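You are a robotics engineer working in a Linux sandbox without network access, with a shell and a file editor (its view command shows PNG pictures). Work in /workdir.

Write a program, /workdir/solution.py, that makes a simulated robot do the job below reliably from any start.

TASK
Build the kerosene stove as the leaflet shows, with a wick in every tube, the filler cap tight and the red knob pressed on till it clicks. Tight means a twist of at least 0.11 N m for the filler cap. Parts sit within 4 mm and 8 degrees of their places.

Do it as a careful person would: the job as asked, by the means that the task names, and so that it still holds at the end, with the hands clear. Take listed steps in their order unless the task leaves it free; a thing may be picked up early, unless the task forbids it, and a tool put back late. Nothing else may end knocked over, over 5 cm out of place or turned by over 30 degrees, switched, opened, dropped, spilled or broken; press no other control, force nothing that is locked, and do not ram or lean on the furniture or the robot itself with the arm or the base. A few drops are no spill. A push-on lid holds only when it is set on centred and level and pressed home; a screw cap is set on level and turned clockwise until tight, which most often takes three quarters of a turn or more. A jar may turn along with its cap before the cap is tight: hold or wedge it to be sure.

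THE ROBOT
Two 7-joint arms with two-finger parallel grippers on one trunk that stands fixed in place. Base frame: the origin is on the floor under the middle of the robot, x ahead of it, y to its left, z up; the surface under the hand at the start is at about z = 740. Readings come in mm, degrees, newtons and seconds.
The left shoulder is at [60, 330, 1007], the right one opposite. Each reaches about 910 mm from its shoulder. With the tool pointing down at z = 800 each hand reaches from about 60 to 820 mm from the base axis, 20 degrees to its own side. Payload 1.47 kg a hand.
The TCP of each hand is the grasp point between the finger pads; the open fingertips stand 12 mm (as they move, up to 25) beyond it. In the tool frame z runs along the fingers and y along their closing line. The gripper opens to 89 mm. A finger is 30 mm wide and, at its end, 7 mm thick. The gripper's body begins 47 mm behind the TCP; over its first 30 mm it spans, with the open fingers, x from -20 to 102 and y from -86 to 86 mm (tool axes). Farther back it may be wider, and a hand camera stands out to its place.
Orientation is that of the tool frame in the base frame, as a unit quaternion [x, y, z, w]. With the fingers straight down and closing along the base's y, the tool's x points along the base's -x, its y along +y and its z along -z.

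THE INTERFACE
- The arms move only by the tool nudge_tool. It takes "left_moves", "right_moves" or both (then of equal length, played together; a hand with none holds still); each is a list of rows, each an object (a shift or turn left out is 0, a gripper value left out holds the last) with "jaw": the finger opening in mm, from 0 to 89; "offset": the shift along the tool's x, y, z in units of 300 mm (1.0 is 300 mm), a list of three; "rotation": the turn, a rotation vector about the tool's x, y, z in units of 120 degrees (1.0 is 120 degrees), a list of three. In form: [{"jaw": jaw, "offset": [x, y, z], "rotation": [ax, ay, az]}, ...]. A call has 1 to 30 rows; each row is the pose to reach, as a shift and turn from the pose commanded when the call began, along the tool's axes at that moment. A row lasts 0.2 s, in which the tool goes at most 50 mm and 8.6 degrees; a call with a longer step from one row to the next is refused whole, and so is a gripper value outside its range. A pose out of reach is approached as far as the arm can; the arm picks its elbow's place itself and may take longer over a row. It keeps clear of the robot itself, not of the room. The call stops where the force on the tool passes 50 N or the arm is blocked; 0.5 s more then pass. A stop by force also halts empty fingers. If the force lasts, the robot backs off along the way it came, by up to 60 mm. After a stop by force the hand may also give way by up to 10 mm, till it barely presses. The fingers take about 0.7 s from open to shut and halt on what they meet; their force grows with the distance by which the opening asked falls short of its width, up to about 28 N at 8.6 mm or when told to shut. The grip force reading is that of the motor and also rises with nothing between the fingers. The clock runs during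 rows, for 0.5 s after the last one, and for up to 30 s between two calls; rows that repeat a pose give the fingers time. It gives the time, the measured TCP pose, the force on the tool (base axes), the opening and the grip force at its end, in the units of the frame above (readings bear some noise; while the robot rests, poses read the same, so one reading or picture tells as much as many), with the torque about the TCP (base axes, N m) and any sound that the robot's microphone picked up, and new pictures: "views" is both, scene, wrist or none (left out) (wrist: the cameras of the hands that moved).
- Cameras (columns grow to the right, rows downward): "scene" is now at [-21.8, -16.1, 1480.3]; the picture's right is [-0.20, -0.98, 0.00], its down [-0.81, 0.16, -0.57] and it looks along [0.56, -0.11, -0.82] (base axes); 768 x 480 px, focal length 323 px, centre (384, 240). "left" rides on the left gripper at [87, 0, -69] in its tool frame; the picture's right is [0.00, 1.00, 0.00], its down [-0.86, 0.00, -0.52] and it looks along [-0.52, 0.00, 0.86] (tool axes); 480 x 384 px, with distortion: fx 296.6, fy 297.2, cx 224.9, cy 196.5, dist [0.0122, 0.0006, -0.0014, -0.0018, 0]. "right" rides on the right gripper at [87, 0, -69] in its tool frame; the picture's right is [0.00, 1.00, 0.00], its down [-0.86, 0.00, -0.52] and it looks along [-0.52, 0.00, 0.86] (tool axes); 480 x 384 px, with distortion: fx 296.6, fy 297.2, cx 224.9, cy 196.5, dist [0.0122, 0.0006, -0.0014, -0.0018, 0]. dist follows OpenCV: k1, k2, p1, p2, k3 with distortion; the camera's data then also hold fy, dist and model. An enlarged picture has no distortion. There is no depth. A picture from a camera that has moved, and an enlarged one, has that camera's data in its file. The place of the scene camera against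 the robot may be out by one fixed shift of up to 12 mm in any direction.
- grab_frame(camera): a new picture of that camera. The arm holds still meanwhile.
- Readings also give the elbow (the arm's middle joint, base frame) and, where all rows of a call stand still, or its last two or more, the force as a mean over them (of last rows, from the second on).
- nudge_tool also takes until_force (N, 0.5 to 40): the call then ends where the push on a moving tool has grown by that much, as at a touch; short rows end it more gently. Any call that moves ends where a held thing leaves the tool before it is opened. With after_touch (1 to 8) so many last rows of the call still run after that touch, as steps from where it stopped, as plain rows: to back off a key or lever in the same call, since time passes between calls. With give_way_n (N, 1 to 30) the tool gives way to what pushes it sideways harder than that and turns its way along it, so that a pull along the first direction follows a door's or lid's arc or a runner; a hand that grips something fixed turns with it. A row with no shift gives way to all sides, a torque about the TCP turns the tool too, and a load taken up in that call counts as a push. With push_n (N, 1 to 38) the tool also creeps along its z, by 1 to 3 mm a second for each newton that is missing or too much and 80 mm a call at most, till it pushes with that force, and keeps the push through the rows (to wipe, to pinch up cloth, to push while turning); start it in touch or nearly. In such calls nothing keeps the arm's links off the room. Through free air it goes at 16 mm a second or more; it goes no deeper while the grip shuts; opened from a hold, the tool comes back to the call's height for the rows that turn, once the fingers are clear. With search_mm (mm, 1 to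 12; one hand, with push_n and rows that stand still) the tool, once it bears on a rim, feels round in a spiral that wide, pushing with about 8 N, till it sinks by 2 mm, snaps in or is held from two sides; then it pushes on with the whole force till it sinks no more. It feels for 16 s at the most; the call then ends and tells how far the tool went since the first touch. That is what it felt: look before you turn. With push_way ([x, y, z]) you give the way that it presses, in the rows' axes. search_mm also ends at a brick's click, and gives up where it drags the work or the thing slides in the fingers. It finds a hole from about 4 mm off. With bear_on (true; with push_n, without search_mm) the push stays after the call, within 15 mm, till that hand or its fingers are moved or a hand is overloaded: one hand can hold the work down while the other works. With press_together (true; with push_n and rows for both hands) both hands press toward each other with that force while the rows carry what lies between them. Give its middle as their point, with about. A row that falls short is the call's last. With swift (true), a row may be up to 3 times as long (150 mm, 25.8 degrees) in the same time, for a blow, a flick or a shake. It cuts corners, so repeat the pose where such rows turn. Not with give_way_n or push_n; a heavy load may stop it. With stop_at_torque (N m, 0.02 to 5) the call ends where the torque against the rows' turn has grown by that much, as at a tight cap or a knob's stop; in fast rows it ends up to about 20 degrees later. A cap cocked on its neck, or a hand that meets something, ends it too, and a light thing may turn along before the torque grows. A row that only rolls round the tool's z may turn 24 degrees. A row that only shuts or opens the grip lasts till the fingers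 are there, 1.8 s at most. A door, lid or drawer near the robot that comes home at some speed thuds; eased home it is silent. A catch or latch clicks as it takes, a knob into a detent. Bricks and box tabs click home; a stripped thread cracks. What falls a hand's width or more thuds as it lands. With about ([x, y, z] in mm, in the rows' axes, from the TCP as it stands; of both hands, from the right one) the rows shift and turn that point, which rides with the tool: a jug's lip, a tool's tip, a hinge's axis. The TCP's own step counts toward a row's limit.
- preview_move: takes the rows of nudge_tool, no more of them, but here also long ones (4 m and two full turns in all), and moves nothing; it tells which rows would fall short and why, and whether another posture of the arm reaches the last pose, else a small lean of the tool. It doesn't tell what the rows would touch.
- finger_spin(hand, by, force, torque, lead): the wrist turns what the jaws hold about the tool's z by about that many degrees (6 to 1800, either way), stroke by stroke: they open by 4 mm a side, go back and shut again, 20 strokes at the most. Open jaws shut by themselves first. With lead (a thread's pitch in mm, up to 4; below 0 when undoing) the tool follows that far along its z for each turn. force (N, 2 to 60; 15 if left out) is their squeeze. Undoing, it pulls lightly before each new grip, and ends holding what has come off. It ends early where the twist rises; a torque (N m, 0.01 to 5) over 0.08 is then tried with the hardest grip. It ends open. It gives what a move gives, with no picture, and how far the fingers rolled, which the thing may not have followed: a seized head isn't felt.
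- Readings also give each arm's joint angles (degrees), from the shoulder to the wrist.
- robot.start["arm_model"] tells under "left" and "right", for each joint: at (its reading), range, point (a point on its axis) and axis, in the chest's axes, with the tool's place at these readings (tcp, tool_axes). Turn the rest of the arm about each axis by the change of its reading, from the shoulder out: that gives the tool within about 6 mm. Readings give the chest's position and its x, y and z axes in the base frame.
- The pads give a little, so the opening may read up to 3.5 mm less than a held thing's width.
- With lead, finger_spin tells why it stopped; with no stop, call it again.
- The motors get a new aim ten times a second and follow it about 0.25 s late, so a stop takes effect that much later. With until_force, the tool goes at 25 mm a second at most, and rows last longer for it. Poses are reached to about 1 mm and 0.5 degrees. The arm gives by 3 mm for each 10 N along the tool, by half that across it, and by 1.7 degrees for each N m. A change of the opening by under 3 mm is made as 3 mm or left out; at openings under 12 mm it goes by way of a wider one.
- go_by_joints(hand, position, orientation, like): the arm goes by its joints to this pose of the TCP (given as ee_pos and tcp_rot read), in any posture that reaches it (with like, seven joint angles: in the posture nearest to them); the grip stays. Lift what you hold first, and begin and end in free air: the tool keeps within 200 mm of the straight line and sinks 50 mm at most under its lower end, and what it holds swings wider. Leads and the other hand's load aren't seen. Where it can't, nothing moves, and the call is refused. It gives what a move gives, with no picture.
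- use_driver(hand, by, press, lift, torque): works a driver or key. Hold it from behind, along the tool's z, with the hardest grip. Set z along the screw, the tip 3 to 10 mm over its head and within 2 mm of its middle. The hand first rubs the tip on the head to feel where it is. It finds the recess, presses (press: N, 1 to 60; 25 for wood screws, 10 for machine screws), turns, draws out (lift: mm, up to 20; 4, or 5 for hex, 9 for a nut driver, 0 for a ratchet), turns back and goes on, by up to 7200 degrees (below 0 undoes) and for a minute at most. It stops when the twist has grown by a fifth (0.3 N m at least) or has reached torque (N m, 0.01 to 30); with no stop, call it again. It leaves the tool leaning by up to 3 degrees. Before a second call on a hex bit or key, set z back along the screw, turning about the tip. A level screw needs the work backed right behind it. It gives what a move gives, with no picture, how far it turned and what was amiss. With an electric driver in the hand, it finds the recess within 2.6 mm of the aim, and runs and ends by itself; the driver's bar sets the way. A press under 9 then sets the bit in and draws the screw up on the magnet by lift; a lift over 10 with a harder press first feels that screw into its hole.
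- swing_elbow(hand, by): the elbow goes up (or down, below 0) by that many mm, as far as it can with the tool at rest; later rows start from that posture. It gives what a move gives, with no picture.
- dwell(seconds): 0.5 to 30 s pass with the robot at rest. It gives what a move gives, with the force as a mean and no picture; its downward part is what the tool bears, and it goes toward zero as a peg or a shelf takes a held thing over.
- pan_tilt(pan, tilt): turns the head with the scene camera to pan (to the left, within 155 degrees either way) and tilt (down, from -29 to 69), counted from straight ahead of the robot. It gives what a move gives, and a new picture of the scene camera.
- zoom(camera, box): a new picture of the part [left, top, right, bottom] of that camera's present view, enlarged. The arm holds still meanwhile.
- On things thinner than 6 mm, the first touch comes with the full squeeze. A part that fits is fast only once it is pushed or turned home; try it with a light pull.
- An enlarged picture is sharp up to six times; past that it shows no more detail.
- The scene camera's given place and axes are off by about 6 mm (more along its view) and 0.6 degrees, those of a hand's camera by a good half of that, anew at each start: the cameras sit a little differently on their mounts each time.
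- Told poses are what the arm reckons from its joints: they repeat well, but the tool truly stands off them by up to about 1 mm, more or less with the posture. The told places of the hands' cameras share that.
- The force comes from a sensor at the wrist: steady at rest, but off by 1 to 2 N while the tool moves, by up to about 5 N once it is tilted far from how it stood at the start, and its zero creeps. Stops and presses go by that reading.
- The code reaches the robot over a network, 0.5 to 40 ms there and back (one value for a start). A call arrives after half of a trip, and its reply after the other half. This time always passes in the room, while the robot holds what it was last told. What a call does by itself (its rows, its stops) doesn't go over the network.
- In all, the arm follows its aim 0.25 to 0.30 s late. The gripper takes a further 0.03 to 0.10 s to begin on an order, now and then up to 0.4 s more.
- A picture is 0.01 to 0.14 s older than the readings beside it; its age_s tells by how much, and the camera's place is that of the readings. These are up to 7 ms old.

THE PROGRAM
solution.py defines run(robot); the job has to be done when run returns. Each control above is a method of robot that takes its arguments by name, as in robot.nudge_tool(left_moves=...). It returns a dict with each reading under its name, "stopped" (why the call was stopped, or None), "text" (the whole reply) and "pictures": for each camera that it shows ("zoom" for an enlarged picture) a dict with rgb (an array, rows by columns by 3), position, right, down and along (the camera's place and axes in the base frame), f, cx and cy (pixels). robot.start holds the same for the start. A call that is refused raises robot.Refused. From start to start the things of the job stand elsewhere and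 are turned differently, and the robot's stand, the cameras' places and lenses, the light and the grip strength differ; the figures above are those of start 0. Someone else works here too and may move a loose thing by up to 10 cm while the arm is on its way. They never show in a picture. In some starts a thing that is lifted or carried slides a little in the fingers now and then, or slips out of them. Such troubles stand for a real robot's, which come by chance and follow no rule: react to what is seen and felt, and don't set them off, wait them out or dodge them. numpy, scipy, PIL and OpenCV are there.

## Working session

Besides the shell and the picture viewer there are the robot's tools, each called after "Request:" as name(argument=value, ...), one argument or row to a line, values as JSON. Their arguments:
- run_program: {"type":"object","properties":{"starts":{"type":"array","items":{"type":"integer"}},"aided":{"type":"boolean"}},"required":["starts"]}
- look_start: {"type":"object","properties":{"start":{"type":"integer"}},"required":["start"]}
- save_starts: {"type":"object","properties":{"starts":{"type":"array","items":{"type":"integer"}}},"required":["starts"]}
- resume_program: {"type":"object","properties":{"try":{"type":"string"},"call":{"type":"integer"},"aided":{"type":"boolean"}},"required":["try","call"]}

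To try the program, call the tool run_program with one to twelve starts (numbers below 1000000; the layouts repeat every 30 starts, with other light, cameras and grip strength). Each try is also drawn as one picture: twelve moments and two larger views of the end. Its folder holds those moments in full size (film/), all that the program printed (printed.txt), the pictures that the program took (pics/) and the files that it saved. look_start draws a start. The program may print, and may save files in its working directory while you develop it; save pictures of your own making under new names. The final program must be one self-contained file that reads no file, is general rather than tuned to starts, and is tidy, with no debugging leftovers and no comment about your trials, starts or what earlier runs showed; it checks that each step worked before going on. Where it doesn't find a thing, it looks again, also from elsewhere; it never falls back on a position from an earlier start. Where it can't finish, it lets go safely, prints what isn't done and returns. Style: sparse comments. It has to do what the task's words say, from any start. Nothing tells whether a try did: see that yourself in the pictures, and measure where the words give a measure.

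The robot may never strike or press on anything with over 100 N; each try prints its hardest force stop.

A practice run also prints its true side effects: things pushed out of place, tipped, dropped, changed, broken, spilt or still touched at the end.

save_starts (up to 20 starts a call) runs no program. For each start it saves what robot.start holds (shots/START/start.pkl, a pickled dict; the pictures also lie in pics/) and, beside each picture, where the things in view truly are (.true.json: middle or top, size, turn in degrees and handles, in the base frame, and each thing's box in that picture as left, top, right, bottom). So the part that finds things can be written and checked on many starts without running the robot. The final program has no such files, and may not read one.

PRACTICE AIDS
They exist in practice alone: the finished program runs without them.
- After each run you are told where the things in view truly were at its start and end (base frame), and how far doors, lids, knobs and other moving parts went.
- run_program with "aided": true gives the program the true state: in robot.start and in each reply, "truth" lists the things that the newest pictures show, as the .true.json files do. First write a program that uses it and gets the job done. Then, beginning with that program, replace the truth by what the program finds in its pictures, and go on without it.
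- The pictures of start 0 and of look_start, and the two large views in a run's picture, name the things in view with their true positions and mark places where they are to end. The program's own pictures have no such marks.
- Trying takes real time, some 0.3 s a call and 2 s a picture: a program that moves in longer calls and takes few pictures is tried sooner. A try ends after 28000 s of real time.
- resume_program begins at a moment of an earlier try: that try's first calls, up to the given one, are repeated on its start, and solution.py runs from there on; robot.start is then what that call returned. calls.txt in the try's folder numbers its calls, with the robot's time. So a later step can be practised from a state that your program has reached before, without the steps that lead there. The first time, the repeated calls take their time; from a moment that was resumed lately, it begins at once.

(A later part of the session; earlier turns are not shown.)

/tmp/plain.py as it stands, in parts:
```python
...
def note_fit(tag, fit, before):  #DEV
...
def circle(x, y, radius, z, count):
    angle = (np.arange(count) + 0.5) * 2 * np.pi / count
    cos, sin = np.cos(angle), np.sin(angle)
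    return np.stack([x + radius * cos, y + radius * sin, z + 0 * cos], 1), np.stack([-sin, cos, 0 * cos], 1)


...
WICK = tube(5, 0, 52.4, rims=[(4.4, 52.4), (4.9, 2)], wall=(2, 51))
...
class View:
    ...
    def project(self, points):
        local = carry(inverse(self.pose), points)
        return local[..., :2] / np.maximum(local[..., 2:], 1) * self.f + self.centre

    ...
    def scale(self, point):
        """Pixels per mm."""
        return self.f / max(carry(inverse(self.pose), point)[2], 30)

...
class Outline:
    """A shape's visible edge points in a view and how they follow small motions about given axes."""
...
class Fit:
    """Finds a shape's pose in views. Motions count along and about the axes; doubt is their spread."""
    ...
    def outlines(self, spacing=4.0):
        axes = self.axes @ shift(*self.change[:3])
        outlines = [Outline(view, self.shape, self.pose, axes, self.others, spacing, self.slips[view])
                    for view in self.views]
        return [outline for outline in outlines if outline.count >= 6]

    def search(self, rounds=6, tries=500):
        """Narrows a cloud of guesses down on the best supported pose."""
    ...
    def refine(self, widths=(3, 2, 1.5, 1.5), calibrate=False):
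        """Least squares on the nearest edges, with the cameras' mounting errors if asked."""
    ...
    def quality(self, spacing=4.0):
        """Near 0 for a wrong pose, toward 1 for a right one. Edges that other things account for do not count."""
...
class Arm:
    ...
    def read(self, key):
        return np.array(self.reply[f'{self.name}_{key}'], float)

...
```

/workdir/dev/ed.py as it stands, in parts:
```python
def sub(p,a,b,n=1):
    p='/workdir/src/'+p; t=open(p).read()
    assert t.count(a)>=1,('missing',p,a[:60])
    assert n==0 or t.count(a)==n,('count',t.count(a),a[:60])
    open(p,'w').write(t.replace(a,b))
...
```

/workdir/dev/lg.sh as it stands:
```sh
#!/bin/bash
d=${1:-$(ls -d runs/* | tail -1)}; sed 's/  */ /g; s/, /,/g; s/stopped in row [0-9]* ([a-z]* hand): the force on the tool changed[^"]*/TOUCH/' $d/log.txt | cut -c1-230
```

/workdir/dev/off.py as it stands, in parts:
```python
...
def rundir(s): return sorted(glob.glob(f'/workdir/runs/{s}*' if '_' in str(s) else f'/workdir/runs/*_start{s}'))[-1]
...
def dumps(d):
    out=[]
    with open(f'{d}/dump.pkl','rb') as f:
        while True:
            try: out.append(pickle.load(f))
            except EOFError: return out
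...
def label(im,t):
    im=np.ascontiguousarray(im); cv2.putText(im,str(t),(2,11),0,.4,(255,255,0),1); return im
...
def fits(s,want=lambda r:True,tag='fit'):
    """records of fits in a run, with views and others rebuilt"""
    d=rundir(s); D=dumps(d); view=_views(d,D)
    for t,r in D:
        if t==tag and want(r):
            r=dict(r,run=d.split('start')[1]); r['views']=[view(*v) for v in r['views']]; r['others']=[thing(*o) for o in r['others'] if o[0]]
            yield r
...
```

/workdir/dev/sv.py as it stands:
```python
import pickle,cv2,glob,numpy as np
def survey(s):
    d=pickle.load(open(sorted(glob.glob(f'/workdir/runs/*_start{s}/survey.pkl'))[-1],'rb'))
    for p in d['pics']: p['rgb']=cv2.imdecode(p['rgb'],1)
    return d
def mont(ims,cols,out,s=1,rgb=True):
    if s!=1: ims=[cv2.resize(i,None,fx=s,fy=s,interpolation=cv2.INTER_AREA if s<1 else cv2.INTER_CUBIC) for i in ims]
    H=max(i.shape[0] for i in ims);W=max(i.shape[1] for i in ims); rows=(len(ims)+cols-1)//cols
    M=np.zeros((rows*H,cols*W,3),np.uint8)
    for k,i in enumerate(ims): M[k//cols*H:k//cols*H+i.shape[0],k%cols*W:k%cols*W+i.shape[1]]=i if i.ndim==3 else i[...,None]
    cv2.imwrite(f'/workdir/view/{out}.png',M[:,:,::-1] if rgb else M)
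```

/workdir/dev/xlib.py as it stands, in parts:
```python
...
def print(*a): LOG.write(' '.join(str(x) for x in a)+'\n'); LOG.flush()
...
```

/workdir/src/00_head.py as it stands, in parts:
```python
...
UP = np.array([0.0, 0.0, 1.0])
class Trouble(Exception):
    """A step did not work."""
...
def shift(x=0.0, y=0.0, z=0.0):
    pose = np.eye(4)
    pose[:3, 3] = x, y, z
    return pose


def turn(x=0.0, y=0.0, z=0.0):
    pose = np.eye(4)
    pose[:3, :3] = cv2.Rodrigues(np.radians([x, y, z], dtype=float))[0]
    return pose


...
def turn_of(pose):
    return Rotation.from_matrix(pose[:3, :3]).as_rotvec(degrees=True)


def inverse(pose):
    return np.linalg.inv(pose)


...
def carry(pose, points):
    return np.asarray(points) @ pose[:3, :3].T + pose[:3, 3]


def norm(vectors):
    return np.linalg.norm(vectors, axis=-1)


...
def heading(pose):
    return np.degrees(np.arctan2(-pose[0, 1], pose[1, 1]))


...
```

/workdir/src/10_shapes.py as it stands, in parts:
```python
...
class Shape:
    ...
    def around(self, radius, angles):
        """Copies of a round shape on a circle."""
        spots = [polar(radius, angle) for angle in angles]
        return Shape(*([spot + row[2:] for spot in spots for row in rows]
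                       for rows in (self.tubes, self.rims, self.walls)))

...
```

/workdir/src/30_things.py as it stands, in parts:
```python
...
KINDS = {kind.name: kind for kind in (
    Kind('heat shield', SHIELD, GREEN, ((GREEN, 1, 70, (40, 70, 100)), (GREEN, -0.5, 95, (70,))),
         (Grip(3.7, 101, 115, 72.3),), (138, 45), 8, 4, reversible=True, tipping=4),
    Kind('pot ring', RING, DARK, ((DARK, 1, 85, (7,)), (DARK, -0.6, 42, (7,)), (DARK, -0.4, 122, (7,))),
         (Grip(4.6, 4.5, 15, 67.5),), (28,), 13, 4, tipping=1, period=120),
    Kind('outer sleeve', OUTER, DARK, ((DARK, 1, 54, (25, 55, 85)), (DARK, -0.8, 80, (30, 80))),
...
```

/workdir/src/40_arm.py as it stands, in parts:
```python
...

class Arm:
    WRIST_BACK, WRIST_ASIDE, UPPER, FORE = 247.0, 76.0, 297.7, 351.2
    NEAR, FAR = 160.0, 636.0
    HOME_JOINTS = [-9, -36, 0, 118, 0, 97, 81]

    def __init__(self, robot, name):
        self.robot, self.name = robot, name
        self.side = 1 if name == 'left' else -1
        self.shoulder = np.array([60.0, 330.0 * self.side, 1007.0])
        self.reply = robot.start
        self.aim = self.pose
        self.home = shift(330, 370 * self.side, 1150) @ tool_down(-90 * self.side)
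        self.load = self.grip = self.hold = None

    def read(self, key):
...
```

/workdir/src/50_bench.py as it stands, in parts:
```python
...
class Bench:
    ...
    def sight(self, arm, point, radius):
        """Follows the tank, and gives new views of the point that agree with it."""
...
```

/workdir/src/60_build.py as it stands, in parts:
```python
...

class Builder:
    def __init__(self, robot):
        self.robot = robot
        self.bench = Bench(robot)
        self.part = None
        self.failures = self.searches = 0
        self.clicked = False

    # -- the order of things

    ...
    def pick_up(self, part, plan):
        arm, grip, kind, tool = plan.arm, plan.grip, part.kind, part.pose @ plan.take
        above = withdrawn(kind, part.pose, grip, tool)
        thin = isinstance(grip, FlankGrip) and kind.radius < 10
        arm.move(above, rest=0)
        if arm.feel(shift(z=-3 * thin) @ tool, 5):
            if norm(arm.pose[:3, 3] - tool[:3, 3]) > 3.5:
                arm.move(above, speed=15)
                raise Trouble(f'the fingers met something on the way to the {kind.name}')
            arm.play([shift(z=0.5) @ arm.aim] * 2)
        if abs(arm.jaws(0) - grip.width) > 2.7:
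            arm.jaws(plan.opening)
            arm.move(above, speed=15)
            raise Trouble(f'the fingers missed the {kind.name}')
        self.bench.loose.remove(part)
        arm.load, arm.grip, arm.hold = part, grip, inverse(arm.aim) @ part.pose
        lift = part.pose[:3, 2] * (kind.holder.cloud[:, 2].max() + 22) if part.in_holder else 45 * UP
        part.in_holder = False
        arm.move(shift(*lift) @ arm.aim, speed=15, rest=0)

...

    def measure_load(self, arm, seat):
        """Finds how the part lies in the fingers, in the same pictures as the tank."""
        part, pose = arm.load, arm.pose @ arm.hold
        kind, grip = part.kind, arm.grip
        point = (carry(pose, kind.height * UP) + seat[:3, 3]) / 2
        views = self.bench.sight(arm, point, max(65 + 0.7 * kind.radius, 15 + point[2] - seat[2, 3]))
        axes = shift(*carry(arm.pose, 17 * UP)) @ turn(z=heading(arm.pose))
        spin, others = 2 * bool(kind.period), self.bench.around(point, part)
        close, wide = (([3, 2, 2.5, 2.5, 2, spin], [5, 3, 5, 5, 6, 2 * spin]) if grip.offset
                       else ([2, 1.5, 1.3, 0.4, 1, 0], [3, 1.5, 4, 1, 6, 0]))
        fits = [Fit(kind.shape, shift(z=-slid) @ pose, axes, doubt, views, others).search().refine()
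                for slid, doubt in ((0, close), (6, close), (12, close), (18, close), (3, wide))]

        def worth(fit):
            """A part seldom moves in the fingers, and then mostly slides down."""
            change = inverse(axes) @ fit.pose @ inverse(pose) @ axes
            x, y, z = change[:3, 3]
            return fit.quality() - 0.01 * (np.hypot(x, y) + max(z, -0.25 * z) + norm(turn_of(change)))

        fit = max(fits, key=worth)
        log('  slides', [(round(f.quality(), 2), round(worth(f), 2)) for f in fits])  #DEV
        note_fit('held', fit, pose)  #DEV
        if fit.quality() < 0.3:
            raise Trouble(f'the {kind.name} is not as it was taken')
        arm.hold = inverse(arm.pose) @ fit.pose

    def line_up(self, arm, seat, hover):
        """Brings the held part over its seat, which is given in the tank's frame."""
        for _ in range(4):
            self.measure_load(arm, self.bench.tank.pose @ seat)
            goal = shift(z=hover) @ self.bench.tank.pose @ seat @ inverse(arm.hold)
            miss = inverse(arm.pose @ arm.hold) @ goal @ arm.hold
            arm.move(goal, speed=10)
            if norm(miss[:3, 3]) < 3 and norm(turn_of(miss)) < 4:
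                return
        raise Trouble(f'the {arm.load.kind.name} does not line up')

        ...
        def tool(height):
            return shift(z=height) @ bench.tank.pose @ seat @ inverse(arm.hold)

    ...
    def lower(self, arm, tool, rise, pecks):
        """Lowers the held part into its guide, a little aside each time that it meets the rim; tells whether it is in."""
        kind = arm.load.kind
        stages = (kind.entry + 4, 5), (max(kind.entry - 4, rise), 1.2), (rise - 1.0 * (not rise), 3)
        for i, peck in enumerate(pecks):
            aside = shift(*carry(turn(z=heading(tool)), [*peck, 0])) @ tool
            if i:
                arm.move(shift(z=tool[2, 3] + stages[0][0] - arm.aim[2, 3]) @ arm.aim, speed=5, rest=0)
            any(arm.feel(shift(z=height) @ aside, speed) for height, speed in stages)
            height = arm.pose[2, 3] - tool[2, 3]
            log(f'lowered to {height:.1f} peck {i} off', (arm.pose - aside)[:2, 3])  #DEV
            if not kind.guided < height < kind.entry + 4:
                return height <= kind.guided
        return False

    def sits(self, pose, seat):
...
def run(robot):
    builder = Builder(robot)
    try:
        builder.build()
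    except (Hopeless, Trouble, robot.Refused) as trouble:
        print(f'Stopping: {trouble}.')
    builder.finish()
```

View /workdir/view/a.png

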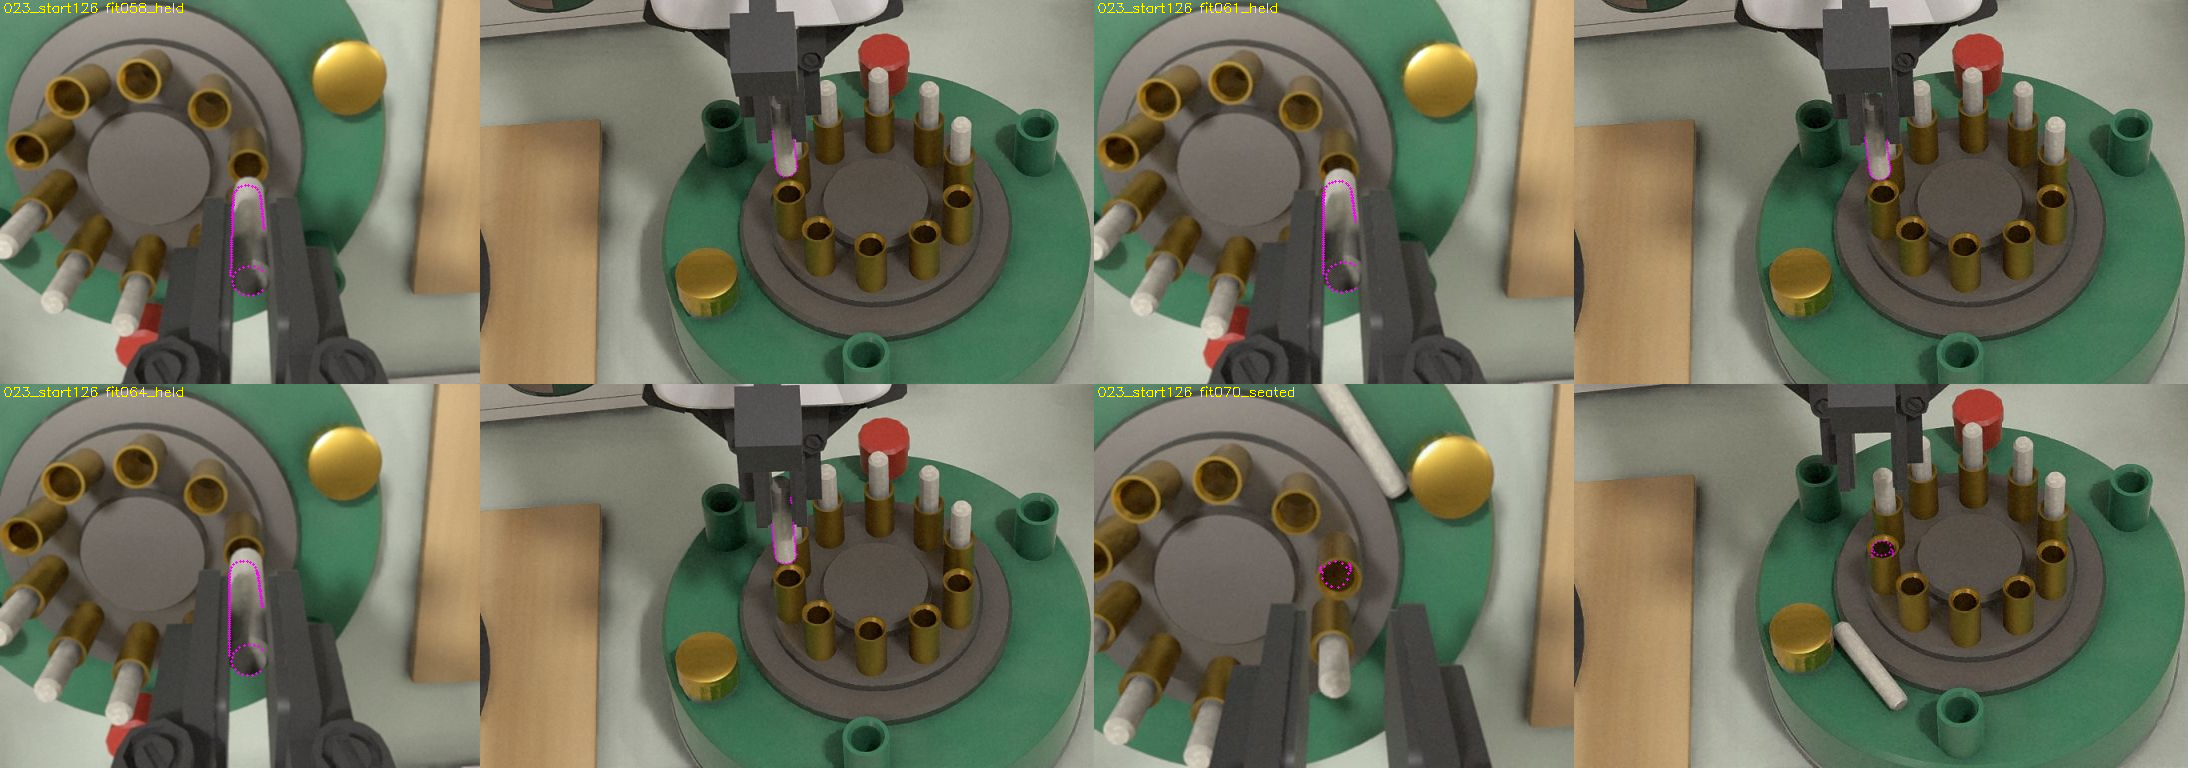

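```bash
cd /workdir && cat dev/off.py; cat > dev/t27.py <<'EOF'
exec(open('/workdir/dev/off.py').read())
R=fits('126',lambda r:r['tag']=='held' and r['n'] in (51,58))
ims=[]
for r in R:
    for pose in (None,r['before'],r['pose']):
        f=Fit(WICK,r['before'] if pose is None else pose,r['axes'],r['doubt'],r['views'],r['others'])
        for v,o in zip(r['views'],f.outlines(3)):
            im=((v.rgb/255)**0.6*255).astype(np.uint8)[...,::-1].copy()
            c=v.project(carry(r['before'],26*UP)); h=int(32*v.scale(r['before'][:3,3])); k=170/h
            M=np.array([[k,0,170-k*c[0]],[0,k,170-k*c[1]]]); im=cv2.warpAffine(im,M,(340,340),flags=cv2.INTER_CUBIC)
            if pose is not None:
                for p in o.pixels: cv2.circle(im,tuple(np.round(M@np.r_[p,1]).astype(int).tolist()),1,(255,0,255),-1)
            ims.append(im)
        print(r['n'],f.quality())
cv2.imwrite('view/a.png',np.vstack([np.hstack(ims[i:i+6]) for i in range(0,len(ims),6)]))
EOF
python3 dev/t27.py; dev/lg.sh runs/023_start126 | grep "held q" | head -9 | cut -c1-150
```

```text
import sys,glob,time,json,os; sys.path.insert(0,'/workdir/dev')
from sv import *
OFFLINE=True
for f in sorted(glob.glob('/workdir/src/[0-9]*.py')): exec(compile(open(f).read(),f,'exec'))
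class FakeArm:
    pose=np.eye(4)
def rundir(s): return sorted(glob.glob(f'/workdir/runs/{s}*' if '_' in str(s) else f'/workdir/runs/*_start{s}'))[-1]
def picture(f):
    p=json.load(open(f[:-4]+'.json')); p['rgb']=cv2.imread(f)[...,::-1].copy(); return p
def cameras(d):
    return {n:Camera(n,picture(f'{d}/pics/000_{n}.png'),FakeArm() if n!='scene' else None) for n in ('left','right','scene')}
def draw(fit,v,z=2,pad=20,size=None):
    o=Outline(v,fit.shape,fit.pose,fit.axes,fit.others,3,fit.slips.get(v,np.zeros(2)))
    if not o.count: return np.zeros((10,10,3),np.uint8)
    lo=np.maximum(o.pixels.min(0)-pad,0).astype(int); hi=np.minimum(o.pixels.max(0)+pad,v.size).astype(int)
    if size: z=size/max(hi-lo)
    im=cv2.resize(((v.rgb[lo[1]:hi[1],lo[0]:hi[0]]/255)**.75*255).astype(np.uint8),None,fx=z,fy=z,interpolation=cv2.INTER_CUBIC)
    for q in o.pixels: cv2.circle(im,tuple(np.round((q-lo+.5)*z-.5).astype(int).tolist()),1 if z>2.5 else 0,(255,0,255),-1)
    return im
def dumps(d):
    out=[]
    with open(f'{d}/dump.pkl','rb') as f:
        while True:
            try: out.append(pickle.load(f))
            except EOFError: return out
def things_of(rows):
    shapes={'leaflet':LEAFLET_BULK}
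    out=[Part(KINDS[n],p) if n in KINDS else Thing(shapes.get(n,WICK_HOLDER),p) for n,p,s in rows]
    for t,r in zip(out,rows): t.seat=r[2]; t.name=r[0]
    return out
def notes(s,tag='bench'):
    """list of (bench, views) as noted in a run"""
    d=rundir(s); D=dumps(d); files=sorted(glob.glob(f'{d}/pics/*_zoom.png')); meta={m[0]:m for t,m in D if t=='view'}
    files=files[len(files)-len(meta):]
    for t,n in D:
        if t!=tag: continue
        cams=cameras(d)
        for k,c in cams.items(): c.error,c.white=n['cameras'][k]
        b=Bench.__new__(Bench); b.cameras=cams; b.arms=[]; b.boards=n['boards']; b.tank=Part(STOVE,n['tank'])
        b.loose,b.fitted,b.fixtures=(things_of(n[g]) for g in ('loose','fitted','fixtures'))
        vs=[]
        for i in n['views']:
            v=View(picture(files[i-1]),cams[meta[i][1]],*meta[i][2:4]); v.number=i; vs.append(v)
        yield b,vs
def crop(v,point,r,size=150):
    c=v.project(point); h=int(r*v.scale(point))
    return cv2.resize(cv2.getRectSubPix(((v.rgb/255)**.75*255).astype(np.uint8),(2*h,2*h),tuple(map(float,c))),(size,size),interpolation=cv2.INTER_AREA if 2*h>size else cv2.INTER_CUBIC)
def label(im,t):
    im=np.ascontiguousarray(im); cv2.putText(im,str(t),(2,11),0,.4,(255,255,0),1); return im
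def _views(d,D):
    files=sorted(glob.glob(f'{d}/pics/*_zoom.png')); meta={m[0]:m for t,m in D if t=='view'}
    files=files[len(files)-len(meta):]
    cams=cameras(d)
    n=next(n for t,n in D if t=='bench')
    for k,c in cams.items(): c.white=n['cameras'][k][1]
    def view(i,pose,play):
        v=View(picture(files[i-1]),cams[meta[i][1]],*meta[i][2:4]); v.number=i; v.told=pose; v.play=play; return v
    return view
def thing(n,p): return (Leaflet if n=='LEAFLET_BULK' else Thing)(globals()[n],p)
def fits(s,want=lambda r:True,tag='fit'):
    """records of fits in a run, with views and others rebuilt"""
    d=rundir(s); D=dumps(d); view=_views(d,D)
    for t,r in D:
        if t==tag and want(r):
            r=dict(r,run=d.split('start')[1]); r['views']=[view(*v) for v in r['views']]; r['others']=[thing(*o) for o in r['others'] if o[0]]
            yield r
def asfit(r,pose=None):
    return Fit(globals()[r['shape']],r['pose'] if pose is None else pose,r['axes'],r['doubt'],r['views'],r['others'])
51 0.5584571251502404
51 0.5584571251502404
51 0.6998132283255558
58 0.36223352872408354
58 0.36223352872408354
58 0.33035532633463544
 fit4 held q 0.57 [('r',176,0.62),('s',66,0.46)] at [567.15 -48.44 828.68] d [ 0.27 0.35 -1.43] rot [-0.3 -0. -0. ] lean 0.4 sd [0.24 0.13 0.24 0.28 0
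 fit11 held q 0.72 [('l',112,0.71),('s',53,0.73)] at [436.04 48.36 824.97] d [-0.24 0.3 -1.56] rot [-0.5 0.4 0. ] lean 1.0 sd [0.24 0.14 0.24 0.31 0.3
 fit23 held q 0.62 [('l',104,0.69),('s',45,0.64)] at [516.32 -40.23 854.56] d [-0.17 1.1 -0.67] rot [-1.2 0.3 0. ] lean 0.9 sd [0.54 0.14 0.48 0.19 0.
 fit30 held q 0.64 [('l',85,0.64),('s',44,0.62)] at [511.52 -14.44 855.6 ] d [-0.22 0.82 -0.02] rot [-0.4 0.3 -0. ] lean 0.5 sd [0.41 0.16 0.41 0.21 0
 fit37 held q 0.54 [('l',102,0.7),('s',46,0.54)] at [505.63 -64.35 856.02] d [-0.07 1.25 0.2 ] rot [-0.8 -0.1 0. ] lean 0.8 sd [0.47 0.14 0.44 0.18 0.
 fit44 held q 0.59 [('l',84,0.58),('s',40,0.62)] at [492.62 4.06 856.54] d [ 0.72 -0.19 0.41] rot [-1.6 -1.4 0. ] lean 2.2 sd [0.5 0.16 0.44 0.22 0.52
 fit51 held q 0.70 [('l',102,0.73),('s',41,0.64)] at [480.89 -78.51 856.8 ] d [-1.12 -0.24 0.67] rot [-0.1 -0.4 -0. ] lean 0.5 sd [0.56 0.13 0.5 0.16 
 fit58 held q 0.48 [('l',107,0.39),('s',49,0.76)] at [471.55 6.91 850.09] d [ 5.07 0.4 -5.31] rot [-0.2 -0.6 -0. ] lean 1.1 sd [0.75 0.18 0.91 0.22 0.
 fit61 held q 0.51 [('l',109,0.46),('s',46,0.75)] at [467.97 7.11 851.98] d [ 3.18 -0.17 -3.49] rot [-0.9 -0.5 0. ] lean 1.2 sd [1.26 0.14 1.57 0.17 0
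```

View /workdir/view/a.png

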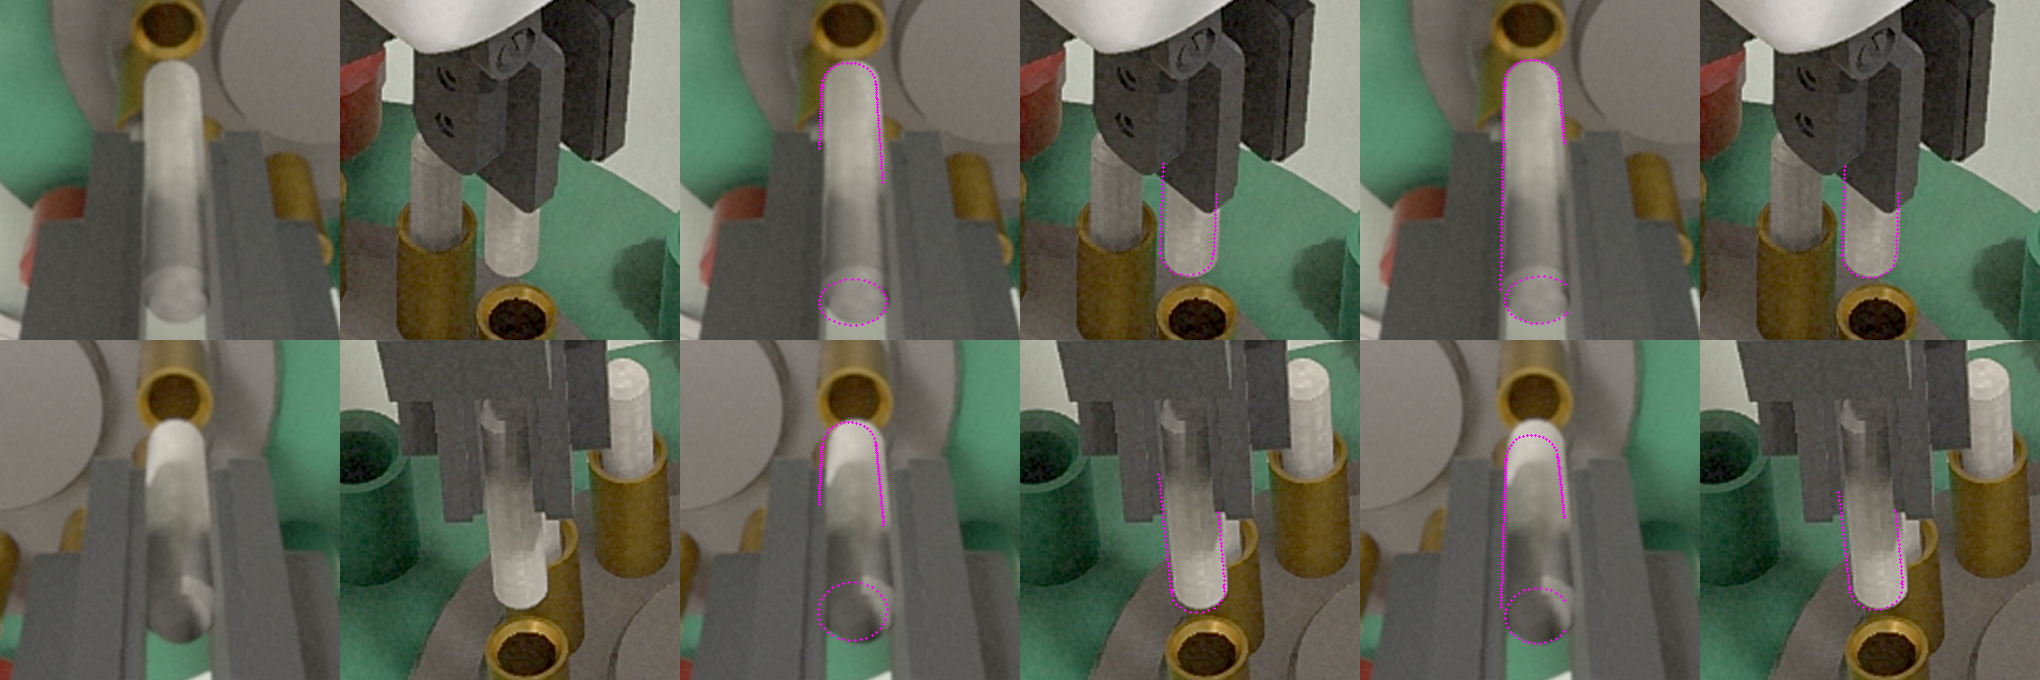

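```bash
cd /workdir && cat > dev/t28.py <<'EOF'
exec(open('/workdir/dev/off.py').read())
import collections
rows=collections.defaultdict(list)
for d in sorted(glob.glob('runs/02[23]_*')):
    last=None
    for t,r in dumps(d):
        if t!='fit': continue
        if r['tag']=='held' and last=='refit':
            ch=inverse(r['axes'])@r['pose']@inverse(r['before'])@r['axes']
            rows[r['shape']].append(np.r_[ch[:3,3],turn_of(ch),r['q'],int(d.split('start')[1]),r['n']])
        last=r['tag']
for k,v in rows.items():
    v=np.array(v); m=np.median(v,0)[:7]; s=1.48*np.median(abs(v[:,:7]-m),0)
    print(k,len(v),'med',m.round(1),'mad',s.round(1))
    for x in v:
        if k in('WICK','LEG','KNOB','CAP','SPREADER') and (np.hypot(*x[:2])>2 or abs(x[2])>3 or norm(x[3:6])>3): print('    ',x.round(1))
EOF
python3 dev/t28.py; grep -h lowered runs/02[23]*/log.txt | awk '{h=$3; b=(h<3)?"<3":(h<8)?"3-8":(h<21)?"8-21":(h<27)?"21-27":(h<32)?"27-32":">32"; a[b]++} END{for(k in a) print k,a[k]}'
```

```text
KNOB 16 med [ 0.1 -0.4  0.  -0.1 -0.5 -0.   0.6] mad [0.5 1.  0.6 0.2 0.3 0.  0. ]
     [  2.4  -0.6   0.5  -0.1  -0.2   0.    0.8 132.    5. ]
CAP 15 med [-0.2 -0.2 -1.1  0.  -0.1  0.   0.7] mad [0.5 0.7 1.6 0.2 0.4 0.  0. ]
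     [  0.8   1.   -3.7  -0.1  -0.5  -0.    0.6 122.   11. ]
WICK 149 med [ 0.4 -0.  -0.2  0.   0.2  0.   0.6] mad [1.1 1.2 0.7 0.5 1.1 0.  0.1]
     [  2.2   1.1  -0.5  -0.4   0.6   0.    0.7 114.   80. ]
     [  1.7  -1.4  -0.8   1.2  -0.3   0.    0.7 117.   44. ]
     [ -2.3  -0.2  -0.6  -0.4  -0.4  -0.    0.5 117.   51. ]
     [  1.9  -1.   -0.9   0.9  -0.5   0.    0.7 117.   79. ]
     [ -1.4  -1.5  -0.3   0.1  -0.4   0.    0.6 120.   36. ]
     [ -1.3   0.2   0.1   0.1  -3.9   0.    0.6 120.   85. ]
     [-21.4  -0.5 -11.    0.1 -19.5   0.    0.6 121.   44. ]
     [  2.6  -1.1   0.8   0.2   0.6  -0.    0.7 121.  113. ]
     [  2.2  -1.3  -0.5   0.7  -0.6   0.    0.7 122.   40. ]
     [ -2.4   1.   -1.1   0.   -0.5   0.    0.6 122.   54. ]
     [-11.    1.9  -3.1  -1.3 -14.4  -0.    0.7 122.   75. ]
     [ -1.8   1.8   1.2  -1.5  -1.7  -0.    0.7 123.   23. ]
     [  2.3   0.7  -0.3  -0.7   4.9   0.    0.6 131.   23. ]
     [  2.3   0.8   0.4  -0.6   3.8   0.    0.6 131.   82. ]
     [  1.    0.4  -1.8  -0.4   3.5   0.    0.6 124.   51. ]
     [  4.6   0.8  -5.3  -0.2  -0.6  -0.    0.5 126.   58. ]
     [ -2.5   0.9   0.9  -0.6  -0.2   0.    0.6 126.   85. ]
     [  2.    1.5   0.6  -1.3   2.8   0.    0.6 126.   95. ]
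     [ -1.9   0.8  -0.6  -0.6   0.1   0.    0.6 127.   51. ]
     [  0.3  -1.7  -4.1   0.1   0.4   0.    0.4 128.   26. ]
     [  2.6  -0.1  -0.5   0.6   0.5  -0.    0.7 128.   43. ]
     [  4.1  -1.3  -1.1   1.6   2.4  -0.    0.6 128.   57. ]
     [ -2.1   0.3   1.3  -0.4   0.5   0.    0.6 130.   31. ]
     [  2.1  -1.    0.1  -0.    0.7   0.    0.7 130.   38. ]
     [  4.5  -0.9   0.1   0.    0.8   0.    0.6 130.   52. ]
     [  1.1  -1.9   0.9   0.3   1.   -0.    0.6 130.   77. ]
     [  1.4  -1.7  -1.    1.1   0.8  -0.    0.5 132.   47. ]
     [ -0.2  -0.9  -3.1   0.1   1.8  -0.    0.6 132.   61. ]
     [ -4.9  -0.7  -1.8   0.6   0.4  -0.    0.5 132.   79. ]
     [ -1.7  -1.   -1.3   0.5   0.2  -0.    0.6 132.   92. ]
     [  2.2   0.5  -1.1  -0.4   0.2   0.    0.6 132.  104. ]
INNER 13 med [ 0.5 -0.  -0.1  0.1 -0.1 -0.   0.5] mad [0.7 0.7 0.6 0.1 0.5 0.  0.1]
SPREADER 13 med [ 0.  -0.1 -1.5  0.  -0.5 -0.   0.6] mad [0.7 1.1 0.6 0.2 0.7 0.  0.1]
     [  0.   -0.1  -4.5   0.2   1.6  -0.    0.5 117.  100. ]
     [  0.7   0.5  -3.8  -1.2  -1.5  -0.    0.6 120.  106. ]
     [  2.7  -0.3  -2.    0.4   2.2  -0.    0.6 131.  106. ]
OUTER 13 med [-0.1  0.2 -0.1  0.1 -0.2  0.   0.7] mad [0.7 0.8 0.8 0.1 0.2 0.  0. ]
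SHIELD 13 med [-0.5 -0.1 -0.4  0.1  0.2 -0.   0.8] mad [0.5 1.7 1.2 0.5 0.4 0.  0. ]
LEG 37 med [-0.1 -0.2 -0.6  0.2 -0.  -0.   0.8] mad [0.7 0.6 0.8 0.3 0.2 0.  0. ]
     [ -2.5  -0.7  -0.3   0.2  -0.8   0.    0.7 121.  163. ]
     [ -0.9  -0.2  -3.3   0.   -0.2  -0.    0.8 121.  170. ]
RING 12 med [-0.5  1.7 -1.1 -1.5 -0.   0.1  0.6] mad [1.  1.7 0.8 1.1 0.6 0.9 0.2]
3-8 22
<3 261
>32 3
8-21 19
27-32 24
21-27 1
```

```bash
cd /workdir && cat > /tmp/e.py <<'EOF'
import sys; sys.path.insert(0,'dev')
from ed import sub, between
B,N,T,S,A='60_build.py','50_bench.py','30_things.py','10_shapes.py','40_arm.py'
t=open('src/'+B).read()
a=t.index("    def measure_load("); b=t.index("    def line_up(")
t=t[:a]+'''    def measure_load(self, arm, seat):
        """Finds how the part lies in the fingers, in the same pictures as the tank."""
        part, pose = arm.load, arm.pose @ arm.hold
        point = (carry(pose, part.kind.height * UP) + seat[:3, 3]) / 2
        views = self.bench.sight(arm, point, max(65 + 0.7 * part.kind.radius, 15 + point[2] - seat[2, 3]))
        fit = held_fit(part.kind, arm, views, self.bench.around(point, part))
        note_fit('held', fit, pose)  #DEV
        if fit.quality() < 0.3:
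            raise Trouble(f'the {part.kind.name} is not as it was taken')
        arm.hold = inverse(arm.pose) @ fit.pose

'''+t[b:]
t=t.replace('''class Builder:
''','''def held_fit(kind, arm, views, others):
    """A held part may have slid down in the fingers. It turns in them if it hangs by a wall or has met something."""
    axes, spin = shift(*carry(arm.pose, 17 * UP)) @ turn(z=heading(arm.pose)), 2 * bool(kind.period)
    taken, last = arm.pose @ arm.taken, arm.pose @ arm.hold
    close, wide = (([3, 2, 2.5, 2.5, 2, spin], [5, 3, 5, 5, 6, 2 * spin]) if arm.grip.offset
                   else ([1.3, 1.5, 1.2, 0.5, 0.8, 0], [3, 1.5, 4, 1, 6, 0]))
    loose = bool(arm.grip.offset or arm.felt)
    starts = [(shift(z=-slid) @ taken, close) for slid in range(0, 21, 5)] + [(last, close), (last, wide)] * loose
    fits = [Fit(kind.shape, start, axes, doubt, views, others).search().refine() for start, doubt in starts]

    def worth(fit):
        change = inverse(axes) @ fit.pose @ inverse(taken) @ axes
        odd = 0.007 * (np.r_[change[:3, 3], turn_of(change)] / np.maximum(wide if loose else close, 0.5)) ** 2
        if change[2, 3] < 0:
            odd[2] = min(odd[2], 0.06)
        unfelt = min(0.02 * abs(arm.pose[2, 3] - fit.pose[2, 3] - arm.felt), 0.2) if arm.felt else 0
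        return fit.quality() - odd.sum() - unfelt

    log('  slides', [(round(f.quality(), 2), round(float(worth(f)), 2)) for f in fits])  #DEV
    return max(fits, key=worth)


class Builder:
''')
open('src/'+B,'w').write(t)
sub(B,"""        arm.load, arm.grip, arm.hold = part, grip, inverse(arm.aim) @ part.pose
""","""        arm.load, arm.grip, arm.felt = part, grip, None
        arm.hold = arm.taken = inverse(arm.aim) @ part.pose
""")
sub(A,"        self.load = self.grip = self.hold = None\n","        self.load = self.grip = self.taken = self.hold = self.felt = None\n")
sub(A,"class Arm:\n",'''class Arm:
    """Its load lay in the tool's frame as taken and now lies at hold; felt is how far it hung below at a touch."""
''')
sub(B,"""            if not kind.guided < height < kind.entry + 4:
                return height <= kind.guided
        return False
""","""            slid = (arm.pose @ (arm.taken - arm.hold))[2, 3]
            if height <= min(kind.guided, max(rise + 3, kind.guided - slid)):
                return True
            arm.felt = tool[2, 3] - (tool @ arm.hold)[2, 3] + height - kind.entry
            if abs(height - kind.entry) > 4:
                break
        return False
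""")
EOF
python3 /tmp/e.py
cat > dev/t29.py <<'EOF'
exec(open('/workdir/dev/off.py').read())
import multiprocessing as mp, types
cv2.setNumThreads(1)
def log(*a): pass
NAME={'WICK':'wick','LEG':'leg','KNOB':'red knob','CAP':'filler cap','SPREADER':'flame spreader','INNER':'inner sleeve'}
def job(run):
    D=[r for t,r in dumps(rundir(run)) if t=='fit']
    first={b['n'] for a,b in zip(D,D[1:]) if a['tag']=='refit' and b['tag']=='held' and b['shape'] in sys.argv[1].split(',')}
    out=[]
    for r in fits(run,lambda r:r['n'] in first):
        v=r['views'][0]; tool=v.hands[v.camera.name=='right'][0]; row=[]
        for up in (0,9):
            arm=types.SimpleNamespace(pose=tool,felt=None,grip=types.SimpleNamespace(offset=0))
            arm.hold=arm.taken=inverse(tool)@shift(z=up)@r['before']
            f=held_fit(KINDS[NAME[r['shape']]],arm,r['views'],r['others'])
            ax=shift(*r['before'][:3,3])@turn(z=heading(tool)); ch=inverse(ax)@f.pose@inverse(r['before'])@ax
            row+=[*ch[:3,3],turn_of(ch)[1],f.quality()]
        out.append([int(run.split('start')[1]),r['n']]+row)
    return out
with mp.Pool(2) as p: R=np.array(sum(p.map(job,[d[5:] for d in sorted(glob.glob('runs/02[23]_*'))]),[]))
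print(len(R),'med',np.median(R,0)[2:],'\nsd',R.std(0)[2:])
for x in R:
    if np.hypot(*x[2:4])>3 or abs(x[4])>2.5 or abs(x[9])>3 or np.hypot(*x[7:9])>3.5: print(x.round(1))
EOF
time python3 dev/t29.py WICK
```

```text
149 med [ 0.33  0.02 -0.24  0.33  0.61  0.04  0.02  0.09  0.28  0.62] 
sd [1.1  0.76 2.7  0.43 0.13 1.07 0.76 2.61 0.39 0.13]
[127.   75.    0.8  -1.1  -0.   -0.4   0.5   2.8  -1.1  -4.4  -1.1   0.6]
[128.   26.    2.1  -0.8  -1.   -0.7   0.4   0.   -1.7   9.7  -0.2   0.4]
[130.   24.    0.7  -0.6 -14.8  -0.3   0.3  -0.9  -0.6 -11.7   0.2   0.3]
[130.   31.   -0.5  -0.4  -0.1   0.1  -0.    0.9   0.2   9.   -0.1  -0.1]
[130.   38.    2.5   2.  -11.6  -0.5   0.3  -0.4   2.1   8.3   0.1   0.2]
[130.   45.    1.1  -3.4  -8.3   0.3   0.2   0.4  -3.1   5.    0.3   0.2]
[130.   52.    1.3   0.8  -0.2  -0.4   0.1  -0.7  -0.7   8.4   0.4   0. ]
[130.   62.    0.1   1.2   0.2  -0.1   0.1   1.6   0.8   3.1  -0.2   0.2]
[130.  69.   0.   0.  -0.   0.   0.   0.   0.   9.   0.   0.]
[130.   77.    1.3  -1.9 -19.8  -0.4   0.3  -0.2   1.3  -6.    0.1   0.2]
[130.   84.    2.9  -2.5   1.1  -0.7   0.5  -0.7  -2.6   8.8   0.2   0.6]
[132.   37.   -1.3  -0.6  -0.7   0.8   0.5  -0.1  -0.7  -3.3   0.    0.6]
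[132.   47.    0.8  -1.   -1.8  -0.3   0.4   0.6  -1.2   9.3   0.2   0.4]
[132.   61.   -1.6  -0.9  -2.9   1.6   0.6  -1.9  -0.9  -2.3   1.4   0.6]
[132.   79.    2.2  -0.4 -16.1  -0.9   0.5  -0.8  -0.3 -11.    0.1   0.4]
real	1m40.355s
user	3m5.981s
sys	0m0.514s
```

```bash
cd /workdir && sed -i "s#files=sorted(glob.glob(f'{d}/pics/\*_zoom.png'))#files=sorted(glob.glob(f'{d}/pics/*_zoom.png'),key=lambda f:int(os.path.basename(f).split('_')[0]))#" dev/off.py && cat > dev/t27.py <<'EOF'
exec(open('/workdir/dev/off.py').read())
R=[r for a in sys.argv[1:] for r in fits(a.split(':')[0],lambda r:r['n']==int(a.split(':')[1]))]
ims=[]
for r in R:
    sh=globals()[r['shape']]; H=max(t[5] for t in sh.tubes); Rr=max(t[2] for t in sh.tubes)
    for pose in (None,r['before'],r['pose']):
        f=Fit(sh,r['before'] if pose is None else pose,r['axes'],r['doubt'],r['views'],r['others'])
        for v in (r['views']*2)[:2]:
            o=Outline(v,sh,f.pose,f.axes,f.others,3,np.zeros(2))
            im=((v.rgb/255)**0.6*255).astype(np.uint8)[...,::-1].copy()
            c=v.project(carry(r['before'],H/2*UP)); h=int(max(0.6*H,Rr+15)*v.scale(r['before'][:3,3])); k=150/h
            M=np.array([[k,0,150-k*c[0]],[0,k,150-k*c[1]]]); im=cv2.warpAffine(im,M,(300,300),flags=cv2.INTER_CUBIC)
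            if pose is not None:
                for p in o.pixels: cv2.circle(im,tuple(np.round(M@np.r_[p,1]).astype(int).tolist()),1,(255,0,255),-1)
            ims.append(label(im,f"{r['run']}:{r['n']}"))
cv2.imwrite('view/a.png',np.vstack([np.hstack(ims[i:i+6]) for i in range(0,len(ims),6)]))
EOF
python3 dev/t27.py 132:79 132:47 128:26 127:75
```

```text
(no output)
```

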